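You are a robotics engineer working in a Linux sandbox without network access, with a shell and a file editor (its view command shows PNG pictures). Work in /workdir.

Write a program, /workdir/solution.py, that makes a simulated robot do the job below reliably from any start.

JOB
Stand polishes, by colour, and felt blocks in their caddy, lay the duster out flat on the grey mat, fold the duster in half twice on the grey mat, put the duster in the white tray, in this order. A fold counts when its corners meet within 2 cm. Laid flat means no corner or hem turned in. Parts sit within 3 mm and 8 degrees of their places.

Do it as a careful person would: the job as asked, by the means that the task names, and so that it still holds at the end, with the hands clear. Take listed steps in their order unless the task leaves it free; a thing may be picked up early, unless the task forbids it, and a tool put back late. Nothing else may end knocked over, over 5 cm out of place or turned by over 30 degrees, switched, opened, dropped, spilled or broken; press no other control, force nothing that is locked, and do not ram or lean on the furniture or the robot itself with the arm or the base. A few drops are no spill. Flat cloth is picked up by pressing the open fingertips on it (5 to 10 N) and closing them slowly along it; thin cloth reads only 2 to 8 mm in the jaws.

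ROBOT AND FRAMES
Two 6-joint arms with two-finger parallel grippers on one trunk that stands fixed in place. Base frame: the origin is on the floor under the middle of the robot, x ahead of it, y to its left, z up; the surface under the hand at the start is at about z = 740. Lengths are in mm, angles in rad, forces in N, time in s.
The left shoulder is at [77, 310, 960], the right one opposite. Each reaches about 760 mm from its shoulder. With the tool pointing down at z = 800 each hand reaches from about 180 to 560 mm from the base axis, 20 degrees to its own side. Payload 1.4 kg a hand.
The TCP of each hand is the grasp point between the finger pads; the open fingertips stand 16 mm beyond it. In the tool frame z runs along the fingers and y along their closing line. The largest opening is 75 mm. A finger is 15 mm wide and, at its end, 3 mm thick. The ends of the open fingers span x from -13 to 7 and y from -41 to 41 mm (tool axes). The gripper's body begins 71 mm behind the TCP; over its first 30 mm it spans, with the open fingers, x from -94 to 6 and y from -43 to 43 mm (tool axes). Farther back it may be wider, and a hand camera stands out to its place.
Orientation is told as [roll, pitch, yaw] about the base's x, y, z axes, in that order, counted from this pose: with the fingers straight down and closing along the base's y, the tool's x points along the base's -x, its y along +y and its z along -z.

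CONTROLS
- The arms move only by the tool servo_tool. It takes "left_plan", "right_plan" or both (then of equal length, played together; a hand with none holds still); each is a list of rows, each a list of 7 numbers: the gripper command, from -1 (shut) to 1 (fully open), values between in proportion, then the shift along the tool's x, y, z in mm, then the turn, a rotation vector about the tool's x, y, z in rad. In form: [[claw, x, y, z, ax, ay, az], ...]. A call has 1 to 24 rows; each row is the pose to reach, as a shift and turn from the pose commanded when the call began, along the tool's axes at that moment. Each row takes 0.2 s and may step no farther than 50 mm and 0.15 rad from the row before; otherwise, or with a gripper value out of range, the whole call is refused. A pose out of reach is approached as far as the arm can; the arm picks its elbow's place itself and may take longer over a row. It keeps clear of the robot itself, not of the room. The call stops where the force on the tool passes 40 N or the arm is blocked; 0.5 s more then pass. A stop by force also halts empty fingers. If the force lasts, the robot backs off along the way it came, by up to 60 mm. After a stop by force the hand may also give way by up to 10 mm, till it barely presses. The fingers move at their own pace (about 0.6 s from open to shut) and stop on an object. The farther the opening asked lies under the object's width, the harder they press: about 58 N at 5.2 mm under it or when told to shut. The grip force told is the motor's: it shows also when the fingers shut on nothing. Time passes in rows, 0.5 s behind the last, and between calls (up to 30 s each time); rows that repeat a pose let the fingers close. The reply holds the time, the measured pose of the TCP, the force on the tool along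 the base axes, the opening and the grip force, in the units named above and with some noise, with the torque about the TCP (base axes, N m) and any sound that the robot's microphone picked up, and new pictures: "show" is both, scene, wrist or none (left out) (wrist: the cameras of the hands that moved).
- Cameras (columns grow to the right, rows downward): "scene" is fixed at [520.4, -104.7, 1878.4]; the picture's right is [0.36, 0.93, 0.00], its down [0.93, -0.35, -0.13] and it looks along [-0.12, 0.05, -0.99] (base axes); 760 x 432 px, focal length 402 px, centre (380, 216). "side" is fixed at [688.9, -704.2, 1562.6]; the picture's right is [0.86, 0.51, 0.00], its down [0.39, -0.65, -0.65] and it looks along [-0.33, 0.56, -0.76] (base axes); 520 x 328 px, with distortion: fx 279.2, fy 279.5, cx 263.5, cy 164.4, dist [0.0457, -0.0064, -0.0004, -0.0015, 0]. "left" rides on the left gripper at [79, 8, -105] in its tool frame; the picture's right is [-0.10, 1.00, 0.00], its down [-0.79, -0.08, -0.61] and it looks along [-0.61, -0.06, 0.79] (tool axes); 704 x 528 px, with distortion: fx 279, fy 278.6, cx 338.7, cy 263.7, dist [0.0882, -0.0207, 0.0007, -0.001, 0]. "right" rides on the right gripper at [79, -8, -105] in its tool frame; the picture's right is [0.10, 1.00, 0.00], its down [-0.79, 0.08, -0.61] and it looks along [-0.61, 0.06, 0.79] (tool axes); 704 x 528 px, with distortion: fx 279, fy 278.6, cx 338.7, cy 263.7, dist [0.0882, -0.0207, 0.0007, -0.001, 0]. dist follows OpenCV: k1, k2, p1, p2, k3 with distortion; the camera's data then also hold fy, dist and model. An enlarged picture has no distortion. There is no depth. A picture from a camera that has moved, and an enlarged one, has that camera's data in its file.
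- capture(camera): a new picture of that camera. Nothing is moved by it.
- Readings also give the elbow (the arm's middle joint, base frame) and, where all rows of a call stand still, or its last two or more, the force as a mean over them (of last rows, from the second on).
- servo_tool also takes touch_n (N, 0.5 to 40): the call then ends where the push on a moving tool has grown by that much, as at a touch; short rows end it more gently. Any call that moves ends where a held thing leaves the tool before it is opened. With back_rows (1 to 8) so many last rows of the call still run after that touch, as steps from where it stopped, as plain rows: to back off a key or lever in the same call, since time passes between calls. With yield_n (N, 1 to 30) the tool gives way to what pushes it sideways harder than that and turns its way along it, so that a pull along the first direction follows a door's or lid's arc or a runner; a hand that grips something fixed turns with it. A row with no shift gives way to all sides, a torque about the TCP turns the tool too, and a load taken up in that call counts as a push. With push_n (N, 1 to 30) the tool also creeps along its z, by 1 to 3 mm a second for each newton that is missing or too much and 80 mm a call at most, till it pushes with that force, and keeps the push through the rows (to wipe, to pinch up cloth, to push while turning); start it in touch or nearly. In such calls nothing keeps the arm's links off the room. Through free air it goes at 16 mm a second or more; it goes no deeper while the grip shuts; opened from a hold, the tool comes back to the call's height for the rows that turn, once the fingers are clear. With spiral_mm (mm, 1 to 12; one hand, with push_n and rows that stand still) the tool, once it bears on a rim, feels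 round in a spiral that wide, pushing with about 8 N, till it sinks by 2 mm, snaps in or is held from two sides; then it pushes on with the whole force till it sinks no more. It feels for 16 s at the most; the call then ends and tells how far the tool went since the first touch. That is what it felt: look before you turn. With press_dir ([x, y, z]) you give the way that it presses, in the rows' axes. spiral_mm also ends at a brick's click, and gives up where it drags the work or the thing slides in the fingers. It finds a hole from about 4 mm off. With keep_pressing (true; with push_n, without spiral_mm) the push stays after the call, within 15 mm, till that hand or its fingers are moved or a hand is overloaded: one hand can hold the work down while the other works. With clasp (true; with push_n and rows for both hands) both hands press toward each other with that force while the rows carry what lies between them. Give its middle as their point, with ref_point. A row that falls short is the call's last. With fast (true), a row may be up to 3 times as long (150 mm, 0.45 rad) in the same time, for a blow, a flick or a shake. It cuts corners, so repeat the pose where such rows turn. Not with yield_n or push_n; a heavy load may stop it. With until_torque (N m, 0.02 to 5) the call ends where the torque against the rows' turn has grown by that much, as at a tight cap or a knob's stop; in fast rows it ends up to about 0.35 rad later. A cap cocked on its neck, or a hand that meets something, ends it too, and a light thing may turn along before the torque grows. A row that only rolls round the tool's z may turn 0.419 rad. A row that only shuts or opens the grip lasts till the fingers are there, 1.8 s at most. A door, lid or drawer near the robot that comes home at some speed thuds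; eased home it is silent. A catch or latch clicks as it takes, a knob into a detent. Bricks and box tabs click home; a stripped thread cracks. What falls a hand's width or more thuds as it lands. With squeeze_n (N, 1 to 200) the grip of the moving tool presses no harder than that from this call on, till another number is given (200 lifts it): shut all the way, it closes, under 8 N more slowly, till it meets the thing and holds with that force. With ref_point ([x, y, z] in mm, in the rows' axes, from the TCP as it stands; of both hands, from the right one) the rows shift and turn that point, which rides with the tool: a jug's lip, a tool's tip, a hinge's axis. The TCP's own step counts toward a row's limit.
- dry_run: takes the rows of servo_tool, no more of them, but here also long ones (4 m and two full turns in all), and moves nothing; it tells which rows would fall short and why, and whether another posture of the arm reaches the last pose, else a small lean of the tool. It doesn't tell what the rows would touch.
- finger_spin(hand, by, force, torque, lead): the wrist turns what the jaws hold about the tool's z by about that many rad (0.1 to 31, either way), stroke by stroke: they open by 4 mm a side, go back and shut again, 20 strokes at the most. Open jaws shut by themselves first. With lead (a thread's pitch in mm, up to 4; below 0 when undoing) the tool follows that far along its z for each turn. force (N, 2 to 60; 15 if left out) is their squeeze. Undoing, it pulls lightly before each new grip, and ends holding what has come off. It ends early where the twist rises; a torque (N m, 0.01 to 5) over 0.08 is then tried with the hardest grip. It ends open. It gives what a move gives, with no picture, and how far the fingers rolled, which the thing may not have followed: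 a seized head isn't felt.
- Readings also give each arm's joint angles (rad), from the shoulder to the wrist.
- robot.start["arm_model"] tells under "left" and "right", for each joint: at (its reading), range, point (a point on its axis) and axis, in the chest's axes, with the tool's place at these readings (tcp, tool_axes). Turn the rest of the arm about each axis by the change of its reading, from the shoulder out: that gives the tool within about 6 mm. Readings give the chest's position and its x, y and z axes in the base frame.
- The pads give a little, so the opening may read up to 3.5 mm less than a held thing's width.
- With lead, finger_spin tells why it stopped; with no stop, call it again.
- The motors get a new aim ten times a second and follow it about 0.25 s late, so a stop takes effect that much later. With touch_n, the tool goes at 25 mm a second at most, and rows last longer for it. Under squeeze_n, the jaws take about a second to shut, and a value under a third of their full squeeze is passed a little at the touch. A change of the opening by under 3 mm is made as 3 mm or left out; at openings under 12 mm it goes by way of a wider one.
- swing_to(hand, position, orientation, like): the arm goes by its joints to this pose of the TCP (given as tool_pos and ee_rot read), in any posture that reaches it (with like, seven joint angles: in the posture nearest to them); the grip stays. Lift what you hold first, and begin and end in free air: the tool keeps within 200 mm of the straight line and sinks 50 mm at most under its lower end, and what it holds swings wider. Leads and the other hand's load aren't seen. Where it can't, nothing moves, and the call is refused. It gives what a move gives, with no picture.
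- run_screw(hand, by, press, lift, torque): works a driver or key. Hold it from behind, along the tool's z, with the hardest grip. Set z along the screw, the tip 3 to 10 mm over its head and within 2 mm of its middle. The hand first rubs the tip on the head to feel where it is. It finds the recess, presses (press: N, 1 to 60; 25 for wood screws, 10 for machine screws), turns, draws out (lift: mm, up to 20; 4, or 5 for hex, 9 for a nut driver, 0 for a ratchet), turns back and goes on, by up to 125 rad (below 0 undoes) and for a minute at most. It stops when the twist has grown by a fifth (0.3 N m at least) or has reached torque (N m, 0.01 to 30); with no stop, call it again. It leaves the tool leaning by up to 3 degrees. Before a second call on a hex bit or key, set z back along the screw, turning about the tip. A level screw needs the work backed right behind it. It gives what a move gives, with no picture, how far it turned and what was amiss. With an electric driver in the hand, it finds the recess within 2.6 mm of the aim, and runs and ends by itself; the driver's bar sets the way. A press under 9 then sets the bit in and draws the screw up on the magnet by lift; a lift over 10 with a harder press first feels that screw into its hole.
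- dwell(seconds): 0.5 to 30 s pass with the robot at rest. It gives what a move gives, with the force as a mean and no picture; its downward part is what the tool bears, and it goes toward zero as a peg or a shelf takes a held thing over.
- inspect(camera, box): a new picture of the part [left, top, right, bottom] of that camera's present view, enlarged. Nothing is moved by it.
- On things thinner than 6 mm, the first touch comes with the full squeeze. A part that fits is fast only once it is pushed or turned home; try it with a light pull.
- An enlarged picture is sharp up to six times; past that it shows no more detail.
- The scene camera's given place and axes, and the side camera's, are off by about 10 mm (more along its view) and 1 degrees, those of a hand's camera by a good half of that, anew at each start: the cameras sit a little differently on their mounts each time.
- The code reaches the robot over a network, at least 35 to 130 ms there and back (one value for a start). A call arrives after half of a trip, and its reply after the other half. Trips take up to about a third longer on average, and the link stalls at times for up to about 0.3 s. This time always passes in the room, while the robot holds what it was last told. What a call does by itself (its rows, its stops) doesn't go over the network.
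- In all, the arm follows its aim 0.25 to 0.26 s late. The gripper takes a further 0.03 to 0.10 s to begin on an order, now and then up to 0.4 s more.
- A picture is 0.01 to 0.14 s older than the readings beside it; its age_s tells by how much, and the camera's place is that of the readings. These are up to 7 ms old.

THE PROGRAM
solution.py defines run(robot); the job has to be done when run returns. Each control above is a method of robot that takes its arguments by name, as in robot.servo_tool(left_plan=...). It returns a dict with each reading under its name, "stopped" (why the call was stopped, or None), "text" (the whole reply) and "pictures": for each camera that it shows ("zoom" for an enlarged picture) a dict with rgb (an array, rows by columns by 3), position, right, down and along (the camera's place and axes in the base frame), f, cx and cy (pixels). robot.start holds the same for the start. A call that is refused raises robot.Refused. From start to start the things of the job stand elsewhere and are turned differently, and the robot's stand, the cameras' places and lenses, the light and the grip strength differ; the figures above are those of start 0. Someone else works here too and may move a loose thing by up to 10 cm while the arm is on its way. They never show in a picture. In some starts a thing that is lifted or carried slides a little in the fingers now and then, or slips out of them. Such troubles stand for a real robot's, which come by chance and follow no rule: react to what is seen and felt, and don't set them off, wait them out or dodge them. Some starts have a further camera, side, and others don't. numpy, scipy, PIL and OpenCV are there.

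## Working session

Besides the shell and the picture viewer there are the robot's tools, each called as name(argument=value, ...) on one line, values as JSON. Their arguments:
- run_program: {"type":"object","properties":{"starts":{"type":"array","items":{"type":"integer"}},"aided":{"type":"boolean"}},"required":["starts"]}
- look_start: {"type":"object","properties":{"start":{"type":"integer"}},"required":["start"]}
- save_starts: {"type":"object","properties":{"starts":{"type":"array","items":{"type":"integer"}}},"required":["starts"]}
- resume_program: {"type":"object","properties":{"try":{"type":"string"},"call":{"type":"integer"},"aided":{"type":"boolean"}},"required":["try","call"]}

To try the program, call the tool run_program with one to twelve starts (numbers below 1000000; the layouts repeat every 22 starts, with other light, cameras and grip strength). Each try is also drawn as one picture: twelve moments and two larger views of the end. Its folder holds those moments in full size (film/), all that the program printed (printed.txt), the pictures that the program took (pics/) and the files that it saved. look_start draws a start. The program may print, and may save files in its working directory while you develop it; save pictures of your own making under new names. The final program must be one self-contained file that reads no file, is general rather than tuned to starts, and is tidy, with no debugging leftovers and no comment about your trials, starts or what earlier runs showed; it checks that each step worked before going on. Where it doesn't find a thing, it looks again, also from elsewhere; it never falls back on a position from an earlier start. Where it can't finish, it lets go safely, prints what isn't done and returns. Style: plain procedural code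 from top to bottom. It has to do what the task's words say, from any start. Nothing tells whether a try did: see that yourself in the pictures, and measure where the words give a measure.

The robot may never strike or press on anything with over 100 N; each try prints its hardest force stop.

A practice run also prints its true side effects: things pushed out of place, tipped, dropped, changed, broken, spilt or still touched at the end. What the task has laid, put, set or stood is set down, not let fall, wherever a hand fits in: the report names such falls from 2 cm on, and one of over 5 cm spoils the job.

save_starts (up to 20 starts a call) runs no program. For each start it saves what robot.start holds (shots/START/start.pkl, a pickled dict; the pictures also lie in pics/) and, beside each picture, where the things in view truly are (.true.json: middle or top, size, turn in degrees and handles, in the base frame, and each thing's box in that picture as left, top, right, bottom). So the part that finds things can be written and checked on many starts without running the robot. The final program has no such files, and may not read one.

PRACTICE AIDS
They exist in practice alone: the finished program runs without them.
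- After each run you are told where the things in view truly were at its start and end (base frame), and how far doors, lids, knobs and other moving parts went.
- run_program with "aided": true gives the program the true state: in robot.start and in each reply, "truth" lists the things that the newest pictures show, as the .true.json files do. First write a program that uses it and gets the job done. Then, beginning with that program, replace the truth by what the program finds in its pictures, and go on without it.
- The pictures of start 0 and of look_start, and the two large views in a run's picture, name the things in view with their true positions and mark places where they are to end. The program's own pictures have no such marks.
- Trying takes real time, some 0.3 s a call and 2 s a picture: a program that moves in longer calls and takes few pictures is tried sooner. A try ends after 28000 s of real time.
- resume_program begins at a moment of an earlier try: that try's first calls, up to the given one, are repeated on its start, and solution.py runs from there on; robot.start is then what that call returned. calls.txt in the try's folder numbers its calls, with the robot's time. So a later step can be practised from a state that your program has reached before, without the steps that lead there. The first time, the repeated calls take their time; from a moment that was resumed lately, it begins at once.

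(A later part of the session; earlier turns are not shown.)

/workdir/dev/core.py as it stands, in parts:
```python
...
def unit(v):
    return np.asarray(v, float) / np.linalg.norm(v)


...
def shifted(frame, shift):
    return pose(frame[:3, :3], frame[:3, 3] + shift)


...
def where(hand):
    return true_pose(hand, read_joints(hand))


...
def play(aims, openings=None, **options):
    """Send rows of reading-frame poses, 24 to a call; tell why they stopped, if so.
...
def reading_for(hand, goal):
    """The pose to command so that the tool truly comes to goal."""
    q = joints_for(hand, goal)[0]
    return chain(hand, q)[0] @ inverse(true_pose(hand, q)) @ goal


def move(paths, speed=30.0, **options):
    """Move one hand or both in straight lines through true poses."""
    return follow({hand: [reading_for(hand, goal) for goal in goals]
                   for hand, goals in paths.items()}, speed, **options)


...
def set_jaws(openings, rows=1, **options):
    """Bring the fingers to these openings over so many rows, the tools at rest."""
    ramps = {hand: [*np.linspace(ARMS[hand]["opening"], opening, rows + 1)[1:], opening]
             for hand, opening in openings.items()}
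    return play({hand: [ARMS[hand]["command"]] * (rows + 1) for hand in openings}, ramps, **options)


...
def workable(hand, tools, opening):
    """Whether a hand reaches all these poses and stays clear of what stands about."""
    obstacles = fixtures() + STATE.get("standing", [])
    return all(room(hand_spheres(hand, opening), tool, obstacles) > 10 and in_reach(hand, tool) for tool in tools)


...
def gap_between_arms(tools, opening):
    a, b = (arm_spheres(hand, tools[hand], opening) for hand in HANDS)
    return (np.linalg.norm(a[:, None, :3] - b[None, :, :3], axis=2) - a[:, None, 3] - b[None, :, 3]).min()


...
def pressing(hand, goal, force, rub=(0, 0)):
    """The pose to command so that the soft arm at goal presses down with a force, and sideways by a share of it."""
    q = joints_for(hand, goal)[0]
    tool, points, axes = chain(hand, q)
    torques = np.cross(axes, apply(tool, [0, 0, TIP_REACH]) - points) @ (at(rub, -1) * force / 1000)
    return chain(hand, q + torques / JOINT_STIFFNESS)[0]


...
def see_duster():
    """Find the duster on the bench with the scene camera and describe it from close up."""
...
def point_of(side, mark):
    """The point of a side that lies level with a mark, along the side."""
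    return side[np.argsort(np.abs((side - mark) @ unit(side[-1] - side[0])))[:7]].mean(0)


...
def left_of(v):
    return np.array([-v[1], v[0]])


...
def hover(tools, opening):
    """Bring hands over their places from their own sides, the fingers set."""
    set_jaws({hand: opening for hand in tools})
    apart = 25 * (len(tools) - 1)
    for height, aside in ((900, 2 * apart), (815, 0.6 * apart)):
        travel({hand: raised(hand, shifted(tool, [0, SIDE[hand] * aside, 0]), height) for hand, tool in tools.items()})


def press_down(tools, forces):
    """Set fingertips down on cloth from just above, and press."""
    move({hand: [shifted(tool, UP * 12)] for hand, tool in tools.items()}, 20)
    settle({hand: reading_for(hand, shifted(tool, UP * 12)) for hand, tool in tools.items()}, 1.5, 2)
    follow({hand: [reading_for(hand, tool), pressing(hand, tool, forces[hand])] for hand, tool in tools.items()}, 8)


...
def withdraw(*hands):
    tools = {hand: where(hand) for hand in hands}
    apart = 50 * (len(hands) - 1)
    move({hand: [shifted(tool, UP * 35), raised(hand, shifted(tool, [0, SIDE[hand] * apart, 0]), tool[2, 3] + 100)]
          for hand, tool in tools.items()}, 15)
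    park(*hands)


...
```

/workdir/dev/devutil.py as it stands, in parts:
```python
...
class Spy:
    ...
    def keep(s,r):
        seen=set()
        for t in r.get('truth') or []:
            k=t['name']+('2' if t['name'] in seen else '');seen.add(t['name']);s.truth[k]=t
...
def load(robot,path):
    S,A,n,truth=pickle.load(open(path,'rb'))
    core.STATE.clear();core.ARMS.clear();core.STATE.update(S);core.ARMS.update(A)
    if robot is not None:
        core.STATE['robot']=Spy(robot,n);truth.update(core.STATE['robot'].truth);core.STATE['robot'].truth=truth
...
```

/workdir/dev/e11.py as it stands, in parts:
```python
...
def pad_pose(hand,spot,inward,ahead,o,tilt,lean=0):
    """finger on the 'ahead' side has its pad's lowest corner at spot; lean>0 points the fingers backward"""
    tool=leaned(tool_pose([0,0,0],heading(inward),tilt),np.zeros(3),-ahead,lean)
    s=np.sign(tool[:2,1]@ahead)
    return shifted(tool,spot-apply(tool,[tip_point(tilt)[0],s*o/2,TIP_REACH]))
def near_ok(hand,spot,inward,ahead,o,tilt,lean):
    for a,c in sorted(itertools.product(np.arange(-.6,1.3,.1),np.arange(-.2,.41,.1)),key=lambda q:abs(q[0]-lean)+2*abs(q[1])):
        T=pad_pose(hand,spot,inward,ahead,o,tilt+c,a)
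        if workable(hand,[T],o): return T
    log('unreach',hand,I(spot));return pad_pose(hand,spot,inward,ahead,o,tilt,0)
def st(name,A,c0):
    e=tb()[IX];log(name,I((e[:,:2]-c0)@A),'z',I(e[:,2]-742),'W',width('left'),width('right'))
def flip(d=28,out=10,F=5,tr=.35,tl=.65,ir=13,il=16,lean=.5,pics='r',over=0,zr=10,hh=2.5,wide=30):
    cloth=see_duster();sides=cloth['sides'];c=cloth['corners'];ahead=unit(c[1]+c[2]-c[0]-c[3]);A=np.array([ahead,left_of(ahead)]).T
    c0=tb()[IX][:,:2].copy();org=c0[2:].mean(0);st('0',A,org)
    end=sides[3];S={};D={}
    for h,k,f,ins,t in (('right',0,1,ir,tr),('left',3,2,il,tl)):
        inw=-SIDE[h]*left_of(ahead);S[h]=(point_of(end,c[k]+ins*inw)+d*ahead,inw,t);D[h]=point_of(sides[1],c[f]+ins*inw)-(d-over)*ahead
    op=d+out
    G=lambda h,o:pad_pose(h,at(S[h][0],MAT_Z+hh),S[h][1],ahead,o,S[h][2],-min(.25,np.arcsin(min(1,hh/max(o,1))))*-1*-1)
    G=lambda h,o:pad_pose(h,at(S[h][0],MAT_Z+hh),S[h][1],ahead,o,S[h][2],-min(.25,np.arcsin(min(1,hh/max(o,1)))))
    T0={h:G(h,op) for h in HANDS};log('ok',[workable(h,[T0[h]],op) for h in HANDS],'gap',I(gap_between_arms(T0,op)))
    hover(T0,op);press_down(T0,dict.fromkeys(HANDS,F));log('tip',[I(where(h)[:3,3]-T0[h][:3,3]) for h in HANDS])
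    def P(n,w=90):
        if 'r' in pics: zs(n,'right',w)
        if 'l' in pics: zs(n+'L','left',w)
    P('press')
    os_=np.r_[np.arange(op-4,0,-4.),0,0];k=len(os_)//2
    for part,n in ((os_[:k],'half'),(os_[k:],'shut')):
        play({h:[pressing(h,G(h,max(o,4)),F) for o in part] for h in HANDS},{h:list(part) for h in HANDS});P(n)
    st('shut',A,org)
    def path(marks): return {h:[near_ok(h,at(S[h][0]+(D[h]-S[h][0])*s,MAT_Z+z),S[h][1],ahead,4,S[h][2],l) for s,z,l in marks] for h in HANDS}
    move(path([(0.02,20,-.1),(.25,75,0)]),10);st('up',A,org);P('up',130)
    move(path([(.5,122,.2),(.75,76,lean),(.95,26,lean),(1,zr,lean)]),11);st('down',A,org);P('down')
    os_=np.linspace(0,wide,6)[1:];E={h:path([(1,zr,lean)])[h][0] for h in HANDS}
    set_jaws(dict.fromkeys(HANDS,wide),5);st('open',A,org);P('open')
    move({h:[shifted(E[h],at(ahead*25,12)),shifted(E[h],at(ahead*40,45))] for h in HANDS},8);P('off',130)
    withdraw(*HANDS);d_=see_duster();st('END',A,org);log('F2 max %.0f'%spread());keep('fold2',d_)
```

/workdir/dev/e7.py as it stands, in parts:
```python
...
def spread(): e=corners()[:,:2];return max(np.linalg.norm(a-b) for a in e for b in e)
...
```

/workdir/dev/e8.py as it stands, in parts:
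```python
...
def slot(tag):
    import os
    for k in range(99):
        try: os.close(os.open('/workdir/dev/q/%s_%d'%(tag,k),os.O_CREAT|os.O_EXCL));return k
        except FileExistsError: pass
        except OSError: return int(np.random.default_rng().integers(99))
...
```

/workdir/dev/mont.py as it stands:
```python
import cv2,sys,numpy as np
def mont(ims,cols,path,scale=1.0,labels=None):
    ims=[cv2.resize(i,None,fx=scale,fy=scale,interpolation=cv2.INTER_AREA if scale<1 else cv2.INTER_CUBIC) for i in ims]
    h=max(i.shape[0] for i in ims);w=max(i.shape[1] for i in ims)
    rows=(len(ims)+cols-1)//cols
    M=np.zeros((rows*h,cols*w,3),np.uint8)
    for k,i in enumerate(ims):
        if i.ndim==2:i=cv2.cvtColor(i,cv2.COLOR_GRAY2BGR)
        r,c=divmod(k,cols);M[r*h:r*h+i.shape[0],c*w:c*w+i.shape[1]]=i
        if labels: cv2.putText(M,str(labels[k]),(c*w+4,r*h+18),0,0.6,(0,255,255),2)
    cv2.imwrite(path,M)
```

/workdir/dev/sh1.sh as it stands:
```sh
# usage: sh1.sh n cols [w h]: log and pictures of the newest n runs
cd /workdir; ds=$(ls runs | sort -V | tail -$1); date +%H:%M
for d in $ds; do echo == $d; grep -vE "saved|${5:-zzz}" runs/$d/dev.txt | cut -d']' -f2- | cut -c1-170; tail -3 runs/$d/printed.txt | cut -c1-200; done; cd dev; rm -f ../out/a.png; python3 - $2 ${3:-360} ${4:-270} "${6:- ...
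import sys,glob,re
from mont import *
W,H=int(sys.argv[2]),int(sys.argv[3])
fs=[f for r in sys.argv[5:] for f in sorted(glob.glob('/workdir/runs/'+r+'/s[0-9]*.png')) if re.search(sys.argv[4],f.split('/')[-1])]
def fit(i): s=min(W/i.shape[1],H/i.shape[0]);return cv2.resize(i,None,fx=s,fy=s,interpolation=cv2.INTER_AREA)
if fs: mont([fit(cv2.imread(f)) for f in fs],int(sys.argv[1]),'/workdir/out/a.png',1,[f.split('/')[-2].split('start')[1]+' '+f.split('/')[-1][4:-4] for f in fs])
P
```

View /workdir/out/a.png

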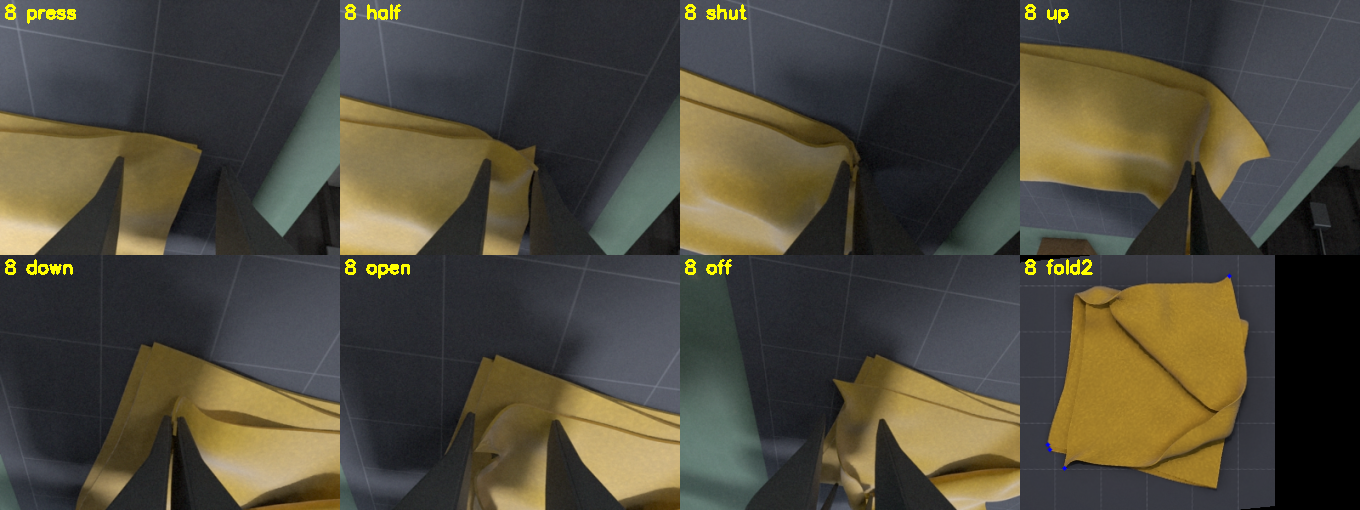

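```bash
cd /workdir/dev; python3 - <<'P'
s=open('e11.py').read()
a=s.index('def flip')
s=s[:a]+'''def flip(d=28,dl=30,out=9,F=5,tr=.35,tl=.65,ir=13,il=16,lean=.5,pics='r',over=0,zr=10,hh=1.5,wide=30,skew=0,grip=None):
    cloth=see_duster();sides=cloth['sides'];c=cloth['corners'];ahead=unit(c[1]+c[2]-c[0]-c[3]);A=np.array([ahead,left_of(ahead)]).T
    c0=tb()[IX][:,:2].copy();org=c0[2:].mean(0);st('0',A,org)
    end=sides[3];S={};D={};dd={'right':d,'left':dl};AH={'right':rot(UP*-skew)[:2,:2]@ahead,'left':ahead}
    for h,k,f,ins,t,side in (('right',0,1,ir,tr,sides[0]),('left',3,2,il,tl,sides[2])):
        inw=-SIDE[h]*left_of(ahead);p=point_of(side,c[k]+dd[h]*ahead)+ins*inw;lat=(p-c[k])@inw
        S[h]=(point_of(end,p)+dd[h]*ahead,-SIDE[h]*left_of(AH[h]),t);D[h]=point_of(sides[1],c[f]+lat*inw)-(dd[h]-over)*ahead
    G=lambda h,o:pad_pose(h,at(S[h][0],MAT_Z+hh),S[h][1],AH[h],o,S[h][2],-min(.25,np.arcsin(min(1,hh/max(o,1)))))
    op={h:dd[h]+out for h in HANDS};T0={h:G(h,op[h]) for h in HANDS};log('ok',[workable(h,[T0[h]],op[h]) for h in HANDS],'gap',I(gap_between_arms(T0,40)))
    hover(T0,40);set_jaws(op);press_down(T0,dict.fromkeys(HANDS,F));log('tip',[I(where(h)[:3,3]-T0[h][:3,3]) for h in HANDS])
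    def P(n,w=80):
        if 'r' in pics: zs(n,'right',w)
    P('press')
    us=np.r_[np.linspace(1,0,int(max(op.values())/4)+1)[1:],0,0];k=len(us)//2
    for part,n in ((us[:k],'half'),(us[k:],'shut')):
        play({h:[pressing(h,G(h,max(u*op[h],4)),F) for u in part] for h in HANDS},{h:list(part*op[h]) for h in HANDS});P(n)
    st('shut',A,org);U=150-max(d,dl)
    def path(marks,sh=0): return {h:[near_ok(h,at(S[h][0]+(D[h]+sh-S[h][0])*s,MAT_Z+z),S[h][1],AH[h],4,S[h][2],l) for s,z,l in marks] for h in HANDS}
    move(path([(0.03,18,-.1),(.27,U*.55,0)]),10);st('up',A,org);P('up',130)
    if tb()[3,2]<770: log('B LOST');return
    move(path([(.5,U-8,.2)]),11);sh=(tb()[IX][2:,:2]-c0[2:]).mean(0)
    E=path([(.75,U*.55+5,lean),(.95,24,lean),(1,zr,lean)],sh);move(E,11);st('down',A,org+sh);P('down')
    set_jaws(dict.fromkeys(HANDS,wide),5);st('open',A,org+sh)
    move({h:[shifted(E[h][-1],at(ahead*22,12)),shifted(E[h][-1],at(ahead*35,45))] for h in HANDS},8);P('off',130)
    withdraw(*HANDS);d_=see_duster();st('END',A,org+sh);log('F2 max %.0f'%spread());keep('fold2',d_)
'''
open('e11.py','w').write(s)
P
cat > ../solution.py <<'P'
import sys,os; sys.path.insert(0,'/workdir/dev')
from e11 import *
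@guarded
def run(robot):
    load(robot,'/workdir/runs/096_start8/turned.pkl');LIMIT[0]=650;k=slot('r98')
    flip(**[dict(d=42,ir=6,tr=.25,tl=.72,skew=.12,F=6),dict(d=45,ir=14,tr=.15,tl=.76,F=8,hh=3)][k])
P
python3 -c "import e11"
```

```text
(no output)
```

resume_program(try="096_start8", call=166, aided=true)

```text
start 8: the program ran to its end; ended at 330 s after 39 calls; force stops 0; side effects: none; picture: runs/098_start8/film.png
truly, at the start (base frame, mm): polish caddy middle [497.0, 359.0, 757.0], turned 98.0 degrees; coarse polish middle [328.0, 359.0, 786.0], turned -107.0 degrees; medium polish middle [319.0, 235.0, 786.0], turned 44.0 degrees; fine polish middle [359.0, 516.0, 786.0], turned -120.0 degrees; felt block middle [269.0, 418.0, 772.0], turned -112.0 degrees; felt block middle [320.0, 301.0, 772.0], turned -92.0 degrees; duster middle [349.0, -304.0, 741.0], its own corners [[199.0, -140.0, 740.0], [188.0, -442.0, 733.0], [490.0, -461.0, 741.0], [502.0, -159.0, 745.0]], 100% lying open; grey mat top [425.0, 20.0, 742.0], turned -90.0 degrees; white tray top [638.0, -335.0, 744.0], turned -91.0 degrees
truly, at the end (base frame, mm): polish caddy middle [497.0, 359.0, 757.0], turned 98.0 degrees; coarse polish middle [328.0, 359.0, 786.0], turned -107.0 degrees; medium polish middle [319.0, 235.0, 786.0], turned 44.0 degrees; fine polish middle [359.0, 516.0, 786.0], turned -120.0 degrees; felt block middle [269.0, 418.0, 772.0], turned -112.0 degrees; felt block middle [320.0, 301.0, 772.0], turned -92.0 degrees; duster middle [485.0, -8.0, 748.0], its own corners [[547.0, -82.0, 766.0], [551.0, -88.0, 744.0], [562.0, -81.0, 743.0], [520.0, -73.0, 765.0]], 29% lying open; grey mat top [425.0, 20.0, 742.0], turned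 -90.0 degrees; white tray top [638.0, -335.0, 744.0], turned -91.0 degrees
```

resume_program(try="096_start8", call=166, aided=true)

```text
start 8: the program ran to its end; ended at 333 s after 38 calls; force stops 0; side effects: none; picture: runs/099_start8/film.png
truly, at the start (base frame, mm): polish caddy middle [497.0, 359.0, 757.0], turned 98.0 degrees; coarse polish middle [328.0, 359.0, 786.0], turned -107.0 degrees; medium polish middle [319.0, 235.0, 786.0], turned 44.0 degrees; fine polish middle [359.0, 516.0, 786.0], turned -120.0 degrees; felt block middle [269.0, 418.0, 772.0], turned -112.0 degrees; felt block middle [320.0, 301.0, 772.0], turned -92.0 degrees; duster middle [349.0, -304.0, 741.0], its own corners [[199.0, -140.0, 740.0], [188.0, -442.0, 733.0], [490.0, -461.0, 741.0], [502.0, -159.0, 745.0]], 100% lying open; grey mat top [425.0, 20.0, 742.0], turned -90.0 degrees; white tray top [638.0, -335.0, 744.0], turned -91.0 degrees
truly, at the end (base frame, mm): polish caddy middle [497.0, 359.0, 757.0], turned 98.0 degrees; coarse polish middle [328.0, 359.0, 786.0], turned -107.0 degrees; medium polish middle [319.0, 235.0, 786.0], turned 44.0 degrees; fine polish middle [359.0, 516.0, 786.0], turned -120.0 degrees; felt block middle [269.0, 418.0, 772.0], turned -112.0 degrees; felt block middle [320.0, 301.0, 772.0], turned -92.0 degrees; duster middle [495.0, -2.0, 748.0], its own corners [[562.0, -67.0, 761.0], [567.0, -81.0, 744.0], [572.0, -78.0, 743.0], [536.0, -56.0, 760.0]], 29% lying open; grey mat top [425.0, 20.0, 742.0], turned -90.0 degrees; white tray top [638.0, -335.0, 744.0], turned -91.0 degrees
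```

```bash
cd /workdir/dev; sh sh1.sh 2 4 320 240 "out of reach"
```

```text
12:45
== 098_start8
 0 [[-299, 4], [-300, 1], [2, 1], [-2, -1]] z [1, 7, 1, 2] W 0.0 0.0
 ok [True, True] gap 4
 tip [[0, -1, 2], [0, 1, 2]]
 shut [[-267, 8], [-278, 5], [-5, 1], [-16, -7]] z [1, 1, 1, 2] W 3.6 4.7
 up [[-201, 8], [-207, 1], [0, 1], [-11, -8]] z [59, 58, 1, 2] W 2.9 4.3
 down [[-43, 6], [-49, -1], [9, 2], [-3, -6]] z [7, 7, 1, 3] W 2.9 4.3
 open [[-54, 12], [-56, 8], [1, -4], [-10, -10]] z [24, 31, 1, 2] W 29.9 29.5
 END [[-39, 8], [-13, -2], [2, -2], [-9, -8]] z [23, 24, 1, 2] W 29.9 29.5
 F2 max 43
== 099_start8
 0 [[-299, 4], [-300, 1], [2, 1], [-2, -1]] z [1, 7, 1, 2] W 0.0 0.0
 ok [True, True] gap -4
 tip [[-1, 0, 2], [-1, 0, 1]]
 call 180 servo_tool stopped: in row 7 (left hand): the held thing left the tool; th [] [] ['<module>', 'run', 'run', 'flip']
 shut [[-269, 9], [-274, 4], [-13, 5], [-18, 1]] z [2, 7, 1, 2] W 2.2 4.7
 up [[-197, 10], [-204, 4], [7, 0], [2, -4]] z [57, 62, 1, 2] W 2.2 4.3
 down [[-47, 12], [-49, 5], [2, -1], [-3, -5]] z [9, 13, 1, 2] W 2.2 4.3
 open [[-49, 21], [-47, 10], [2, 0], [-3, -3]] z [20, 26, 1, 2] W 29.9 29.9
 END [[-33, 23], [-7, 11], [2, 0], [-3, -3]] z [18, 19, 1, 2] W 29.9 29.9
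 F2 max 42
```

View /workdir/out/a.png

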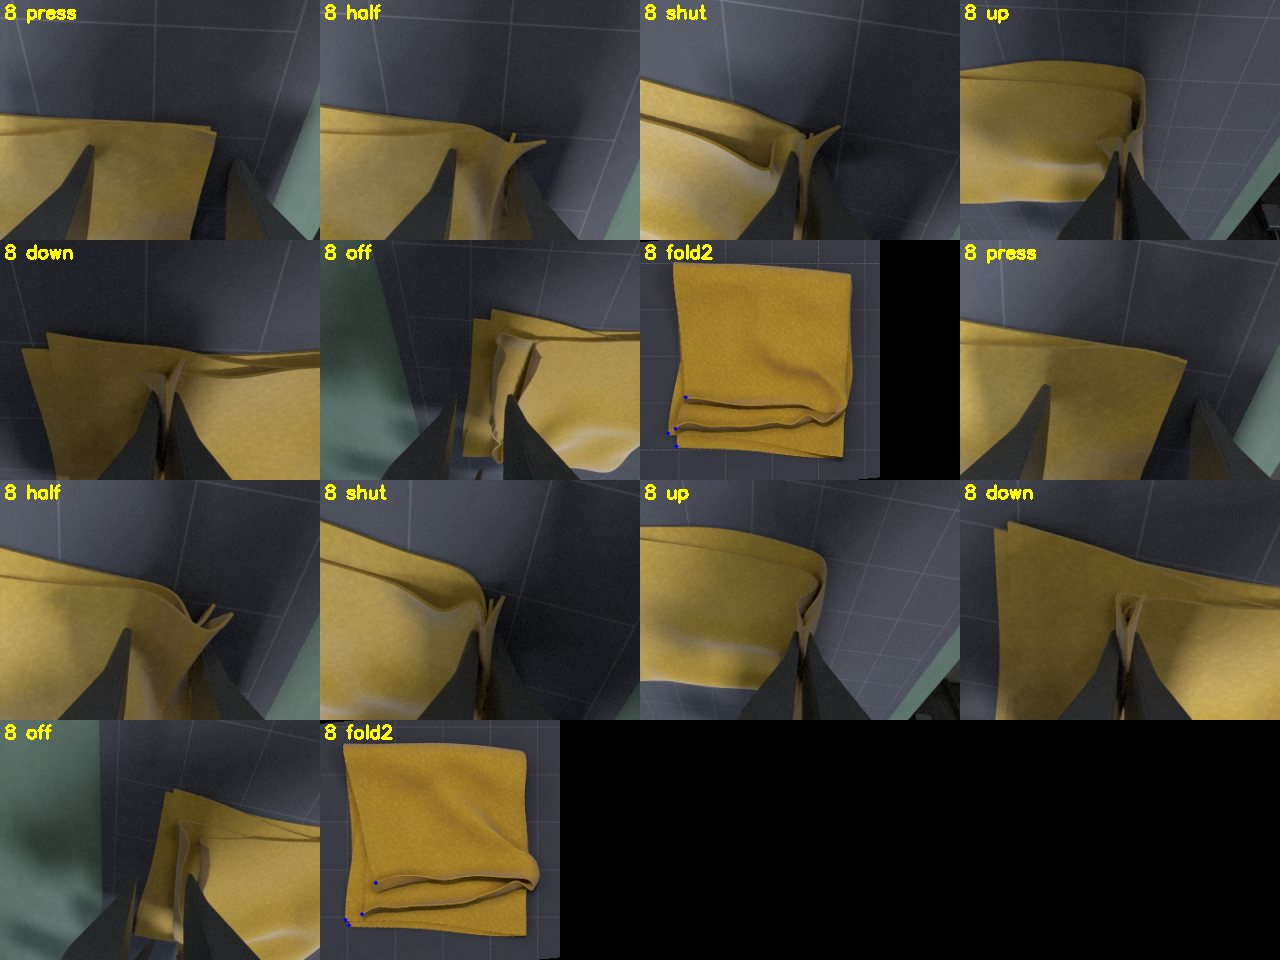

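```bash
cd /workdir/dev; python3 - <<'P'
s=open('e11.py').read()
a=s.index("    set_jaws(dict.fromkeys(HANDS,wide),5);st('open'")
s=s[:a]+'''    Z={'right':zs_,'left':zs_+zl};Q=lambda h,x,z,o,l:near_ok(h,at(D[h]+sh+x*ahead,MAT_Z+z),S[h][1],AH[h],o,S[h][2],l)
    us=np.linspace(0,1,7)[1:];play({h:[reading_for(h,Q(h,u*4,zr+(Z[h]+2-zr)*u,max(4,wide*u),lean*(1-u))) for u in us] for h in HANDS},{h:list(us*wide) for h in HANDS});st('open',A,org+sh);P('open')
    move({h:[Q(h,x,Z[h],wide,0) for x in (15,wide+dd[h]-5)] for h in HANDS},8);st('swept',A,org+sh);P('swept',110)
    withdraw(*HANDS);d_=see_duster();st('END',A,org+sh);log('F2 max %.0f'%spread());keep('fold2',d_)
'''
s=s.replace("wide=30,skew=0,grip=None","wide=36,skew=0,zs_=8,zl=2,ob=0").replace("c[f]+lat*inw","c[f]+(lat-ob*(h=='right'))*inw")
s=s.replace("P('press')","pass").replace(";P(n)\n","\n").replace(";P('up',130)","").replace(";P('down')","")
open('e11.py','w').write(s)
P
cat > ../solution.py <<'P'
import sys,os; sys.path.insert(0,'/workdir/dev')
from e11 import *
@guarded
def run(robot):
    k=slot('r100');load(robot,'/workdir/runs/096_start%d/turned.pkl'%[8,10][k]);LIMIT[0]=650
    flip(**[dict(d=42,ir=13,tr=.25,tl=.76,F=7,hh=3,lean=.3,ob=4,il=13),dict(d=38,ir=13,tr=.25,tl=.76,F=7,hh=3,lean=.3,ob=4,il=13)][k])
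P
python3 -c "import e11"
```

```text
(no output)
```

resume_program(try="096_start8", call=166, aided=true)

```text
start 8: the program ran to its end; ended at 328 s after 36 calls; force stops 0; side effects: none; picture: runs/100_start8/film.png
truly, at the start (base frame, mm): polish caddy middle [497.0, 359.0, 757.0], turned 98.0 degrees; coarse polish middle [328.0, 359.0, 786.0], turned -107.0 degrees; medium polish middle [319.0, 235.0, 786.0], turned 44.0 degrees; fine polish middle [359.0, 516.0, 786.0], turned -120.0 degrees; felt block middle [269.0, 418.0, 772.0], turned -112.0 degrees; felt block middle [320.0, 301.0, 772.0], turned -92.0 degrees; duster middle [349.0, -304.0, 741.0], its own corners [[199.0, -140.0, 740.0], [188.0, -442.0, 733.0], [490.0, -461.0, 741.0], [502.0, -159.0, 745.0]], 100% lying open; grey mat top [425.0, 20.0, 742.0], turned -90.0 degrees; white tray top [638.0, -335.0, 744.0], turned -91.0 degrees
truly, at the end (base frame, mm): polish caddy middle [497.0, 359.0, 757.0], turned 98.0 degrees; coarse polish middle [328.0, 359.0, 786.0], turned -107.0 degrees; medium polish middle [319.0, 235.0, 786.0], turned 44.0 degrees; fine polish middle [359.0, 516.0, 786.0], turned -120.0 degrees; felt block middle [269.0, 418.0, 772.0], turned -112.0 degrees; felt block middle [320.0, 301.0, 772.0], turned -92.0 degrees; duster middle [522.0, 2.0, 747.0], its own corners [[620.0, -40.0, 747.0], [606.0, -60.0, 744.0], [608.0, -58.0, 743.0], [571.0, -36.0, 761.0]], 28% lying open; grey mat top [425.0, 20.0, 742.0], turned -90.0 degrees; white tray top [638.0, -335.0, 744.0], turned -91.0 degrees
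```

resume_program(try="096_start10", call=135, aided=true)

```text
start 10: the program ran to its end; ended at 265 s after 19 calls; force stops 0; side effects: pk cloth is still touched; picture: runs/101_start10/film.png
truly, at the start (base frame, mm): polish caddy middle [523.0, 510.0, 757.0], turned 108.0 degrees; coarse polish middle [406.0, 521.0, 786.0], turned -124.0 degrees; medium polish middle [302.0, 413.0, 786.0], turned 31.0 degrees; fine polish middle [270.0, 577.0, 786.0], turned -176.0 degrees; felt block middle [363.0, 642.0, 772.0], turned 42.0 degrees; felt block middle [380.0, 422.0, 772.0], turned -103.0 degrees; duster middle [345.0, -246.0, 741.0], its own corners [[189.0, -90.0, 735.0], [191.0, -389.0, 735.0], [493.0, -395.0, 741.0], [492.0, -95.0, 742.0]], 100% lying open; grey mat top [425.0, 170.0, 742.0], turned -90.0 degrees; white tray top [604.0, -192.0, 744.0], turned -94.0 degrees; tray middle [604.0, -192.0, 752.0], turned -94.0 degrees
truly, at the end (base frame, mm): polish caddy middle [523.0, 510.0, 757.0], turned 108.0 degrees; coarse polish middle [406.0, 521.0, 786.0], turned -124.0 degrees; medium polish middle [302.0, 413.0, 786.0], turned 31.0 degrees; fine polish middle [270.0, 577.0, 786.0], turned -176.0 degrees; felt block middle [363.0, 642.0, 772.0], turned 42.0 degrees; felt block middle [380.0, 422.0, 772.0], turned -103.0 degrees; duster middle [423.0, 73.0, 754.0], its own corners [[361.0, -2.0, 809.0], [555.0, -4.0, 745.0], [559.0, -4.0, 743.0], [282.0, 55.0, 743.0]], 42% lying open; grey mat top [425.0, 170.0, 742.0], turned -90.0 degrees; white tray top [604.0, -192.0, 744.0], turned -94.0 degrees; tray middle [604.0, -192.0, 752.0], turned -94.0 degrees
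```

```bash
cd /workdir/dev; sh sh1.sh 2 3 340 255 "out of reach"
```

```text
12:53
== 100_start8
 0 [[-299, 4], [-300, 1], [2, 1], [-2, -1]] z [1, 7, 1, 2] W 0.0 0.0
 ok [True, True] gap 10
 tip [[-1, 0, 2], [-1, 0, 2]]
 call 179 servo_tool stopped: in row 7 (left hand): the held thing left the tool; th [] [] ['<module>', 'run', 'run', 'flip']
 shut [[-270, 22], [-272, 20], [-10, 3], [-14, 1]] z [17, 33, 1, 2] W 2.2 2.9
 up [[-198, 21], [-197, 20], [-9, 1], [-13, -1]] z [73, 90, 1, 2] W 2.2 2.9
 down [[-43, 21], [-41, 19], [11, 6], [9, 4]] z [25, 41, 1, 2] W 2.2 2.9
 open [[-44, 32], [-71, 26], [14, 9], [12, 8]] z [24, 43, 1, 2] W 35.6 35.6
 swept [[15, 38], [21, 34], [55, 16], [53, 14]] z [19, 51, 1, 2] W 35.6 35.6
 END [[19, 39], [68, 33], [55, 16], [53, 14]] z [19, 5, 1, 2] W 35.6 35.6
 F2 max 49
== 101_start10
 0 [[-295, 3], [-299, -1], [2, 0], [-2, 0]] z [1, 2, 1, 3] W 0.0 0.0
 ok [True, True] gap 12
 tip [[-4, 2, -1], [-2, 0, 0]]
 shut [[-273, 9], [-274, 3], [-11, 7], [-16, 7]] z [1, 4, 1, 3] W 5.0 2.5
 up [[-281, 57], [-201, 2], [-3, 5], [-7, 5]] z [1, 67, 1, 3] W 2.0 2.2
 B LOST
```

View /workdir/out/a.png

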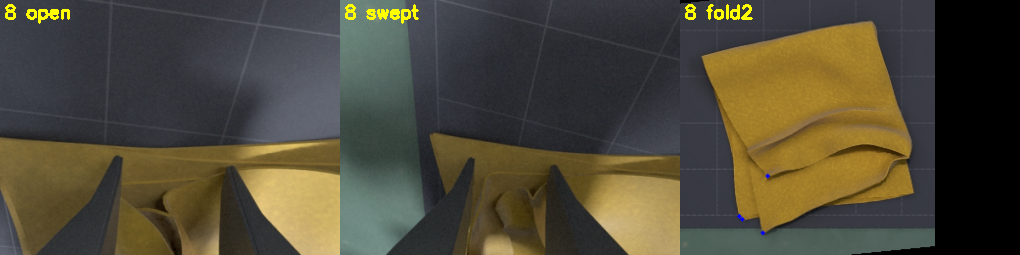

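```bash
cd /workdir/dev; cat > ../solution.py <<'P'
import sys,os; sys.path.insert(0,'/workdir/dev')
from e11 import *
@guarded
def run(robot):
    k=slot('r102');load(robot,'/workdir/runs/096_start%d/turned.pkl'%[8,10][k]);LIMIT[0]=650
    flip(**[dict(d=48,dl=26,ir=13,tr=.2,tl=.76,F=8,hh=3,lean=.3,ob=4,il=11,zs_=14,zr=13,wide=40),dict(d=50,dl=34,ir=13,tr=.2,tl=.76,F=8,hh=3,lean=.3,ob=4,il=11,zs_=14,zr=13,wide=40)][k])
P
sed -i "s/;st('down',A,org+sh)/;st('down',A,org+sh);P('down',100)/; s/P('open')/P('open',100)/; s/(.5,U-8,.2)/(.5,U-12,.2)/" e11.py; python3 -c "import e11"
```

```text
(no output)
```

resume_program(try="096_start8", call=166, aided=true)

```text
start 8: the program ran to its end; ended at 336 s after 37 calls; force stops 0; side effects: none; picture: runs/102_start8/film.png
truly, at the start (base frame, mm): polish caddy middle [497.0, 359.0, 757.0], turned 98.0 degrees; coarse polish middle [328.0, 359.0, 786.0], turned -107.0 degrees; medium polish middle [319.0, 235.0, 786.0], turned 44.0 degrees; fine polish middle [359.0, 516.0, 786.0], turned -120.0 degrees; felt block middle [269.0, 418.0, 772.0], turned -112.0 degrees; felt block middle [320.0, 301.0, 772.0], turned -92.0 degrees; duster middle [349.0, -304.0, 741.0], its own corners [[199.0, -140.0, 740.0], [188.0, -442.0, 733.0], [490.0, -461.0, 741.0], [502.0, -159.0, 745.0]], 100% lying open; grey mat top [425.0, 20.0, 742.0], turned -90.0 degrees; white tray top [638.0, -335.0, 744.0], turned -91.0 degrees
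truly, at the end (base frame, mm): polish caddy middle [497.0, 359.0, 757.0], turned 98.0 degrees; coarse polish middle [328.0, 359.0, 786.0], turned -107.0 degrees; medium polish middle [319.0, 235.0, 786.0], turned 44.0 degrees; fine polish middle [359.0, 516.0, 786.0], turned -120.0 degrees; felt block middle [269.0, 418.0, 772.0], turned -112.0 degrees; felt block middle [320.0, 301.0, 772.0], turned -92.0 degrees; duster middle [483.0, -6.0, 748.0], its own corners [[558.0, -69.0, 760.0], [558.0, -81.0, 744.0], [564.0, -79.0, 743.0], [534.0, -68.0, 761.0]], 28% lying open; grey mat top [425.0, 20.0, 742.0], turned -90.0 degrees; white tray top [638.0, -335.0, 744.0], turned -91.0 degrees
```

resume_program(try="096_start10", call=135, aided=true)

```text
start 10: the program ran to its end; ended at 291 s after 37 calls; force stops 0; side effects: none; picture: runs/103_start10/film.png
truly, at the start (base frame, mm): polish caddy middle [523.0, 510.0, 757.0], turned 108.0 degrees; coarse polish middle [406.0, 521.0, 786.0], turned -124.0 degrees; medium polish middle [302.0, 413.0, 786.0], turned 31.0 degrees; fine polish middle [270.0, 577.0, 786.0], turned -176.0 degrees; felt block middle [363.0, 642.0, 772.0], turned 42.0 degrees; felt block middle [380.0, 422.0, 772.0], turned -103.0 degrees; duster middle [345.0, -246.0, 741.0], its own corners [[189.0, -90.0, 735.0], [191.0, -389.0, 735.0], [493.0, -395.0, 741.0], [492.0, -95.0, 742.0]], 100% lying open; grey mat top [425.0, 170.0, 742.0], turned -90.0 degrees; white tray top [604.0, -192.0, 744.0], turned -94.0 degrees; tray middle [604.0, -192.0, 752.0], turned -94.0 degrees
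truly, at the end (base frame, mm): polish caddy middle [523.0, 510.0, 757.0], turned 108.0 degrees; coarse polish middle [406.0, 521.0, 786.0], turned -124.0 degrees; medium polish middle [302.0, 413.0, 786.0], turned 31.0 degrees; fine polish middle [270.0, 577.0, 786.0], turned -176.0 degrees; felt block middle [363.0, 642.0, 772.0], turned 42.0 degrees; felt block middle [380.0, 422.0, 772.0], turned -103.0 degrees; duster middle [532.0, 70.0, 748.0], its own corners [[610.0, 14.0, 760.0], [622.0, 11.0, 744.0], [627.0, 14.0, 743.0], [573.0, 8.0, 763.0]], 28% lying open; grey mat top [425.0, 170.0, 742.0], turned -90.0 degrees; white tray top [604.0, -192.0, 744.0], turned -94.0 degrees
```

```bash
cd /workdir/dev; sh sh1.sh 2 4 320 240 "out of reach"
```

```text
12:59
== 102_start8
 0 [[-299, 4], [-300, 1], [2, 1], [-2, -1]] z [1, 7, 1, 2] W 0.0 0.0
 ok [True, True] gap 7
 tip [[-2, 1, 2], [-1, 1, 2]]
 call 179 servo_tool stopped: in row 8 (left hand): the held thing left the tool; th [] [] ['<module>', 'run', 'run', 'flip']
 shut [[-270, 7], [-272, 5], [-14, -5], [-21, -10]] z [2, 9, 1, 2] W 1.8 3.6
 up [[-197, 10], [-197, 8], [-1, -6], [-7, -11]] z [54, 61, 1, 2] W 1.8 3.2
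 down [[-51, 8], [-50, 6], [5, 1], [-1, -2]] z [13, 20, 1, 2] W 1.8 3.2
 open [[-63, 19], [-63, 17], [1, 5], [-4, 4]] z [17, 24, 1, 2] W 40.3 40.0
 swept [[-26, 18], [4, 17], [3, 5], [-2, 4]] z [19, 2, 1, 2] W 40.3 40.0
 END [[-26, 18], [-2, 16], [3, 5], [-3, 4]] z [19, 18, 1, 2] W 40.3 40.0
 F2 max 32
== 103_start10
 0 [[-295, 3], [-299, -1], [2, 0], [-2, 0]] z [1, 2, 1, 3] W 0.0 0.0
 ok [True, True] gap 8
 tip [[-3, 3, -1], [-2, -1, 0]]
 call 149 servo_tool stopped: in row 8 (left hand): the held thing left the tool; th [] [] ['<module>', 'run', 'run', 'flip']
 shut [[-267, 9], [-268, 8], [-13, 7], [-18, 7]] z [2, 9, 1, 3] W 3.9 5.0
 up [[-196, 10], [-197, 9], [-1, 7], [-5, 7]] z [53, 60, 1, 3] W 2.5 4.2
 down [[-51, 9], [-52, 8], [3, -10], [-2, -10]] z [13, 21, 1, 2] W 2.5 4.2
 open [[-75, 2], [-83, 7], [-14, -18], [-19, -18]] z [21, 19, 1, 2] W 39.8 40.3
 swept [[13, 10], [39, 14], [68, 18], [63, 14]] z [21, 21, 0, 2] W 39.8 40.3
 END [[14, 10], [51, 17], [68, 18], [63, 14]] z [21, 18, 1, 2] W 39.8 40.3
 F2 max 54
```

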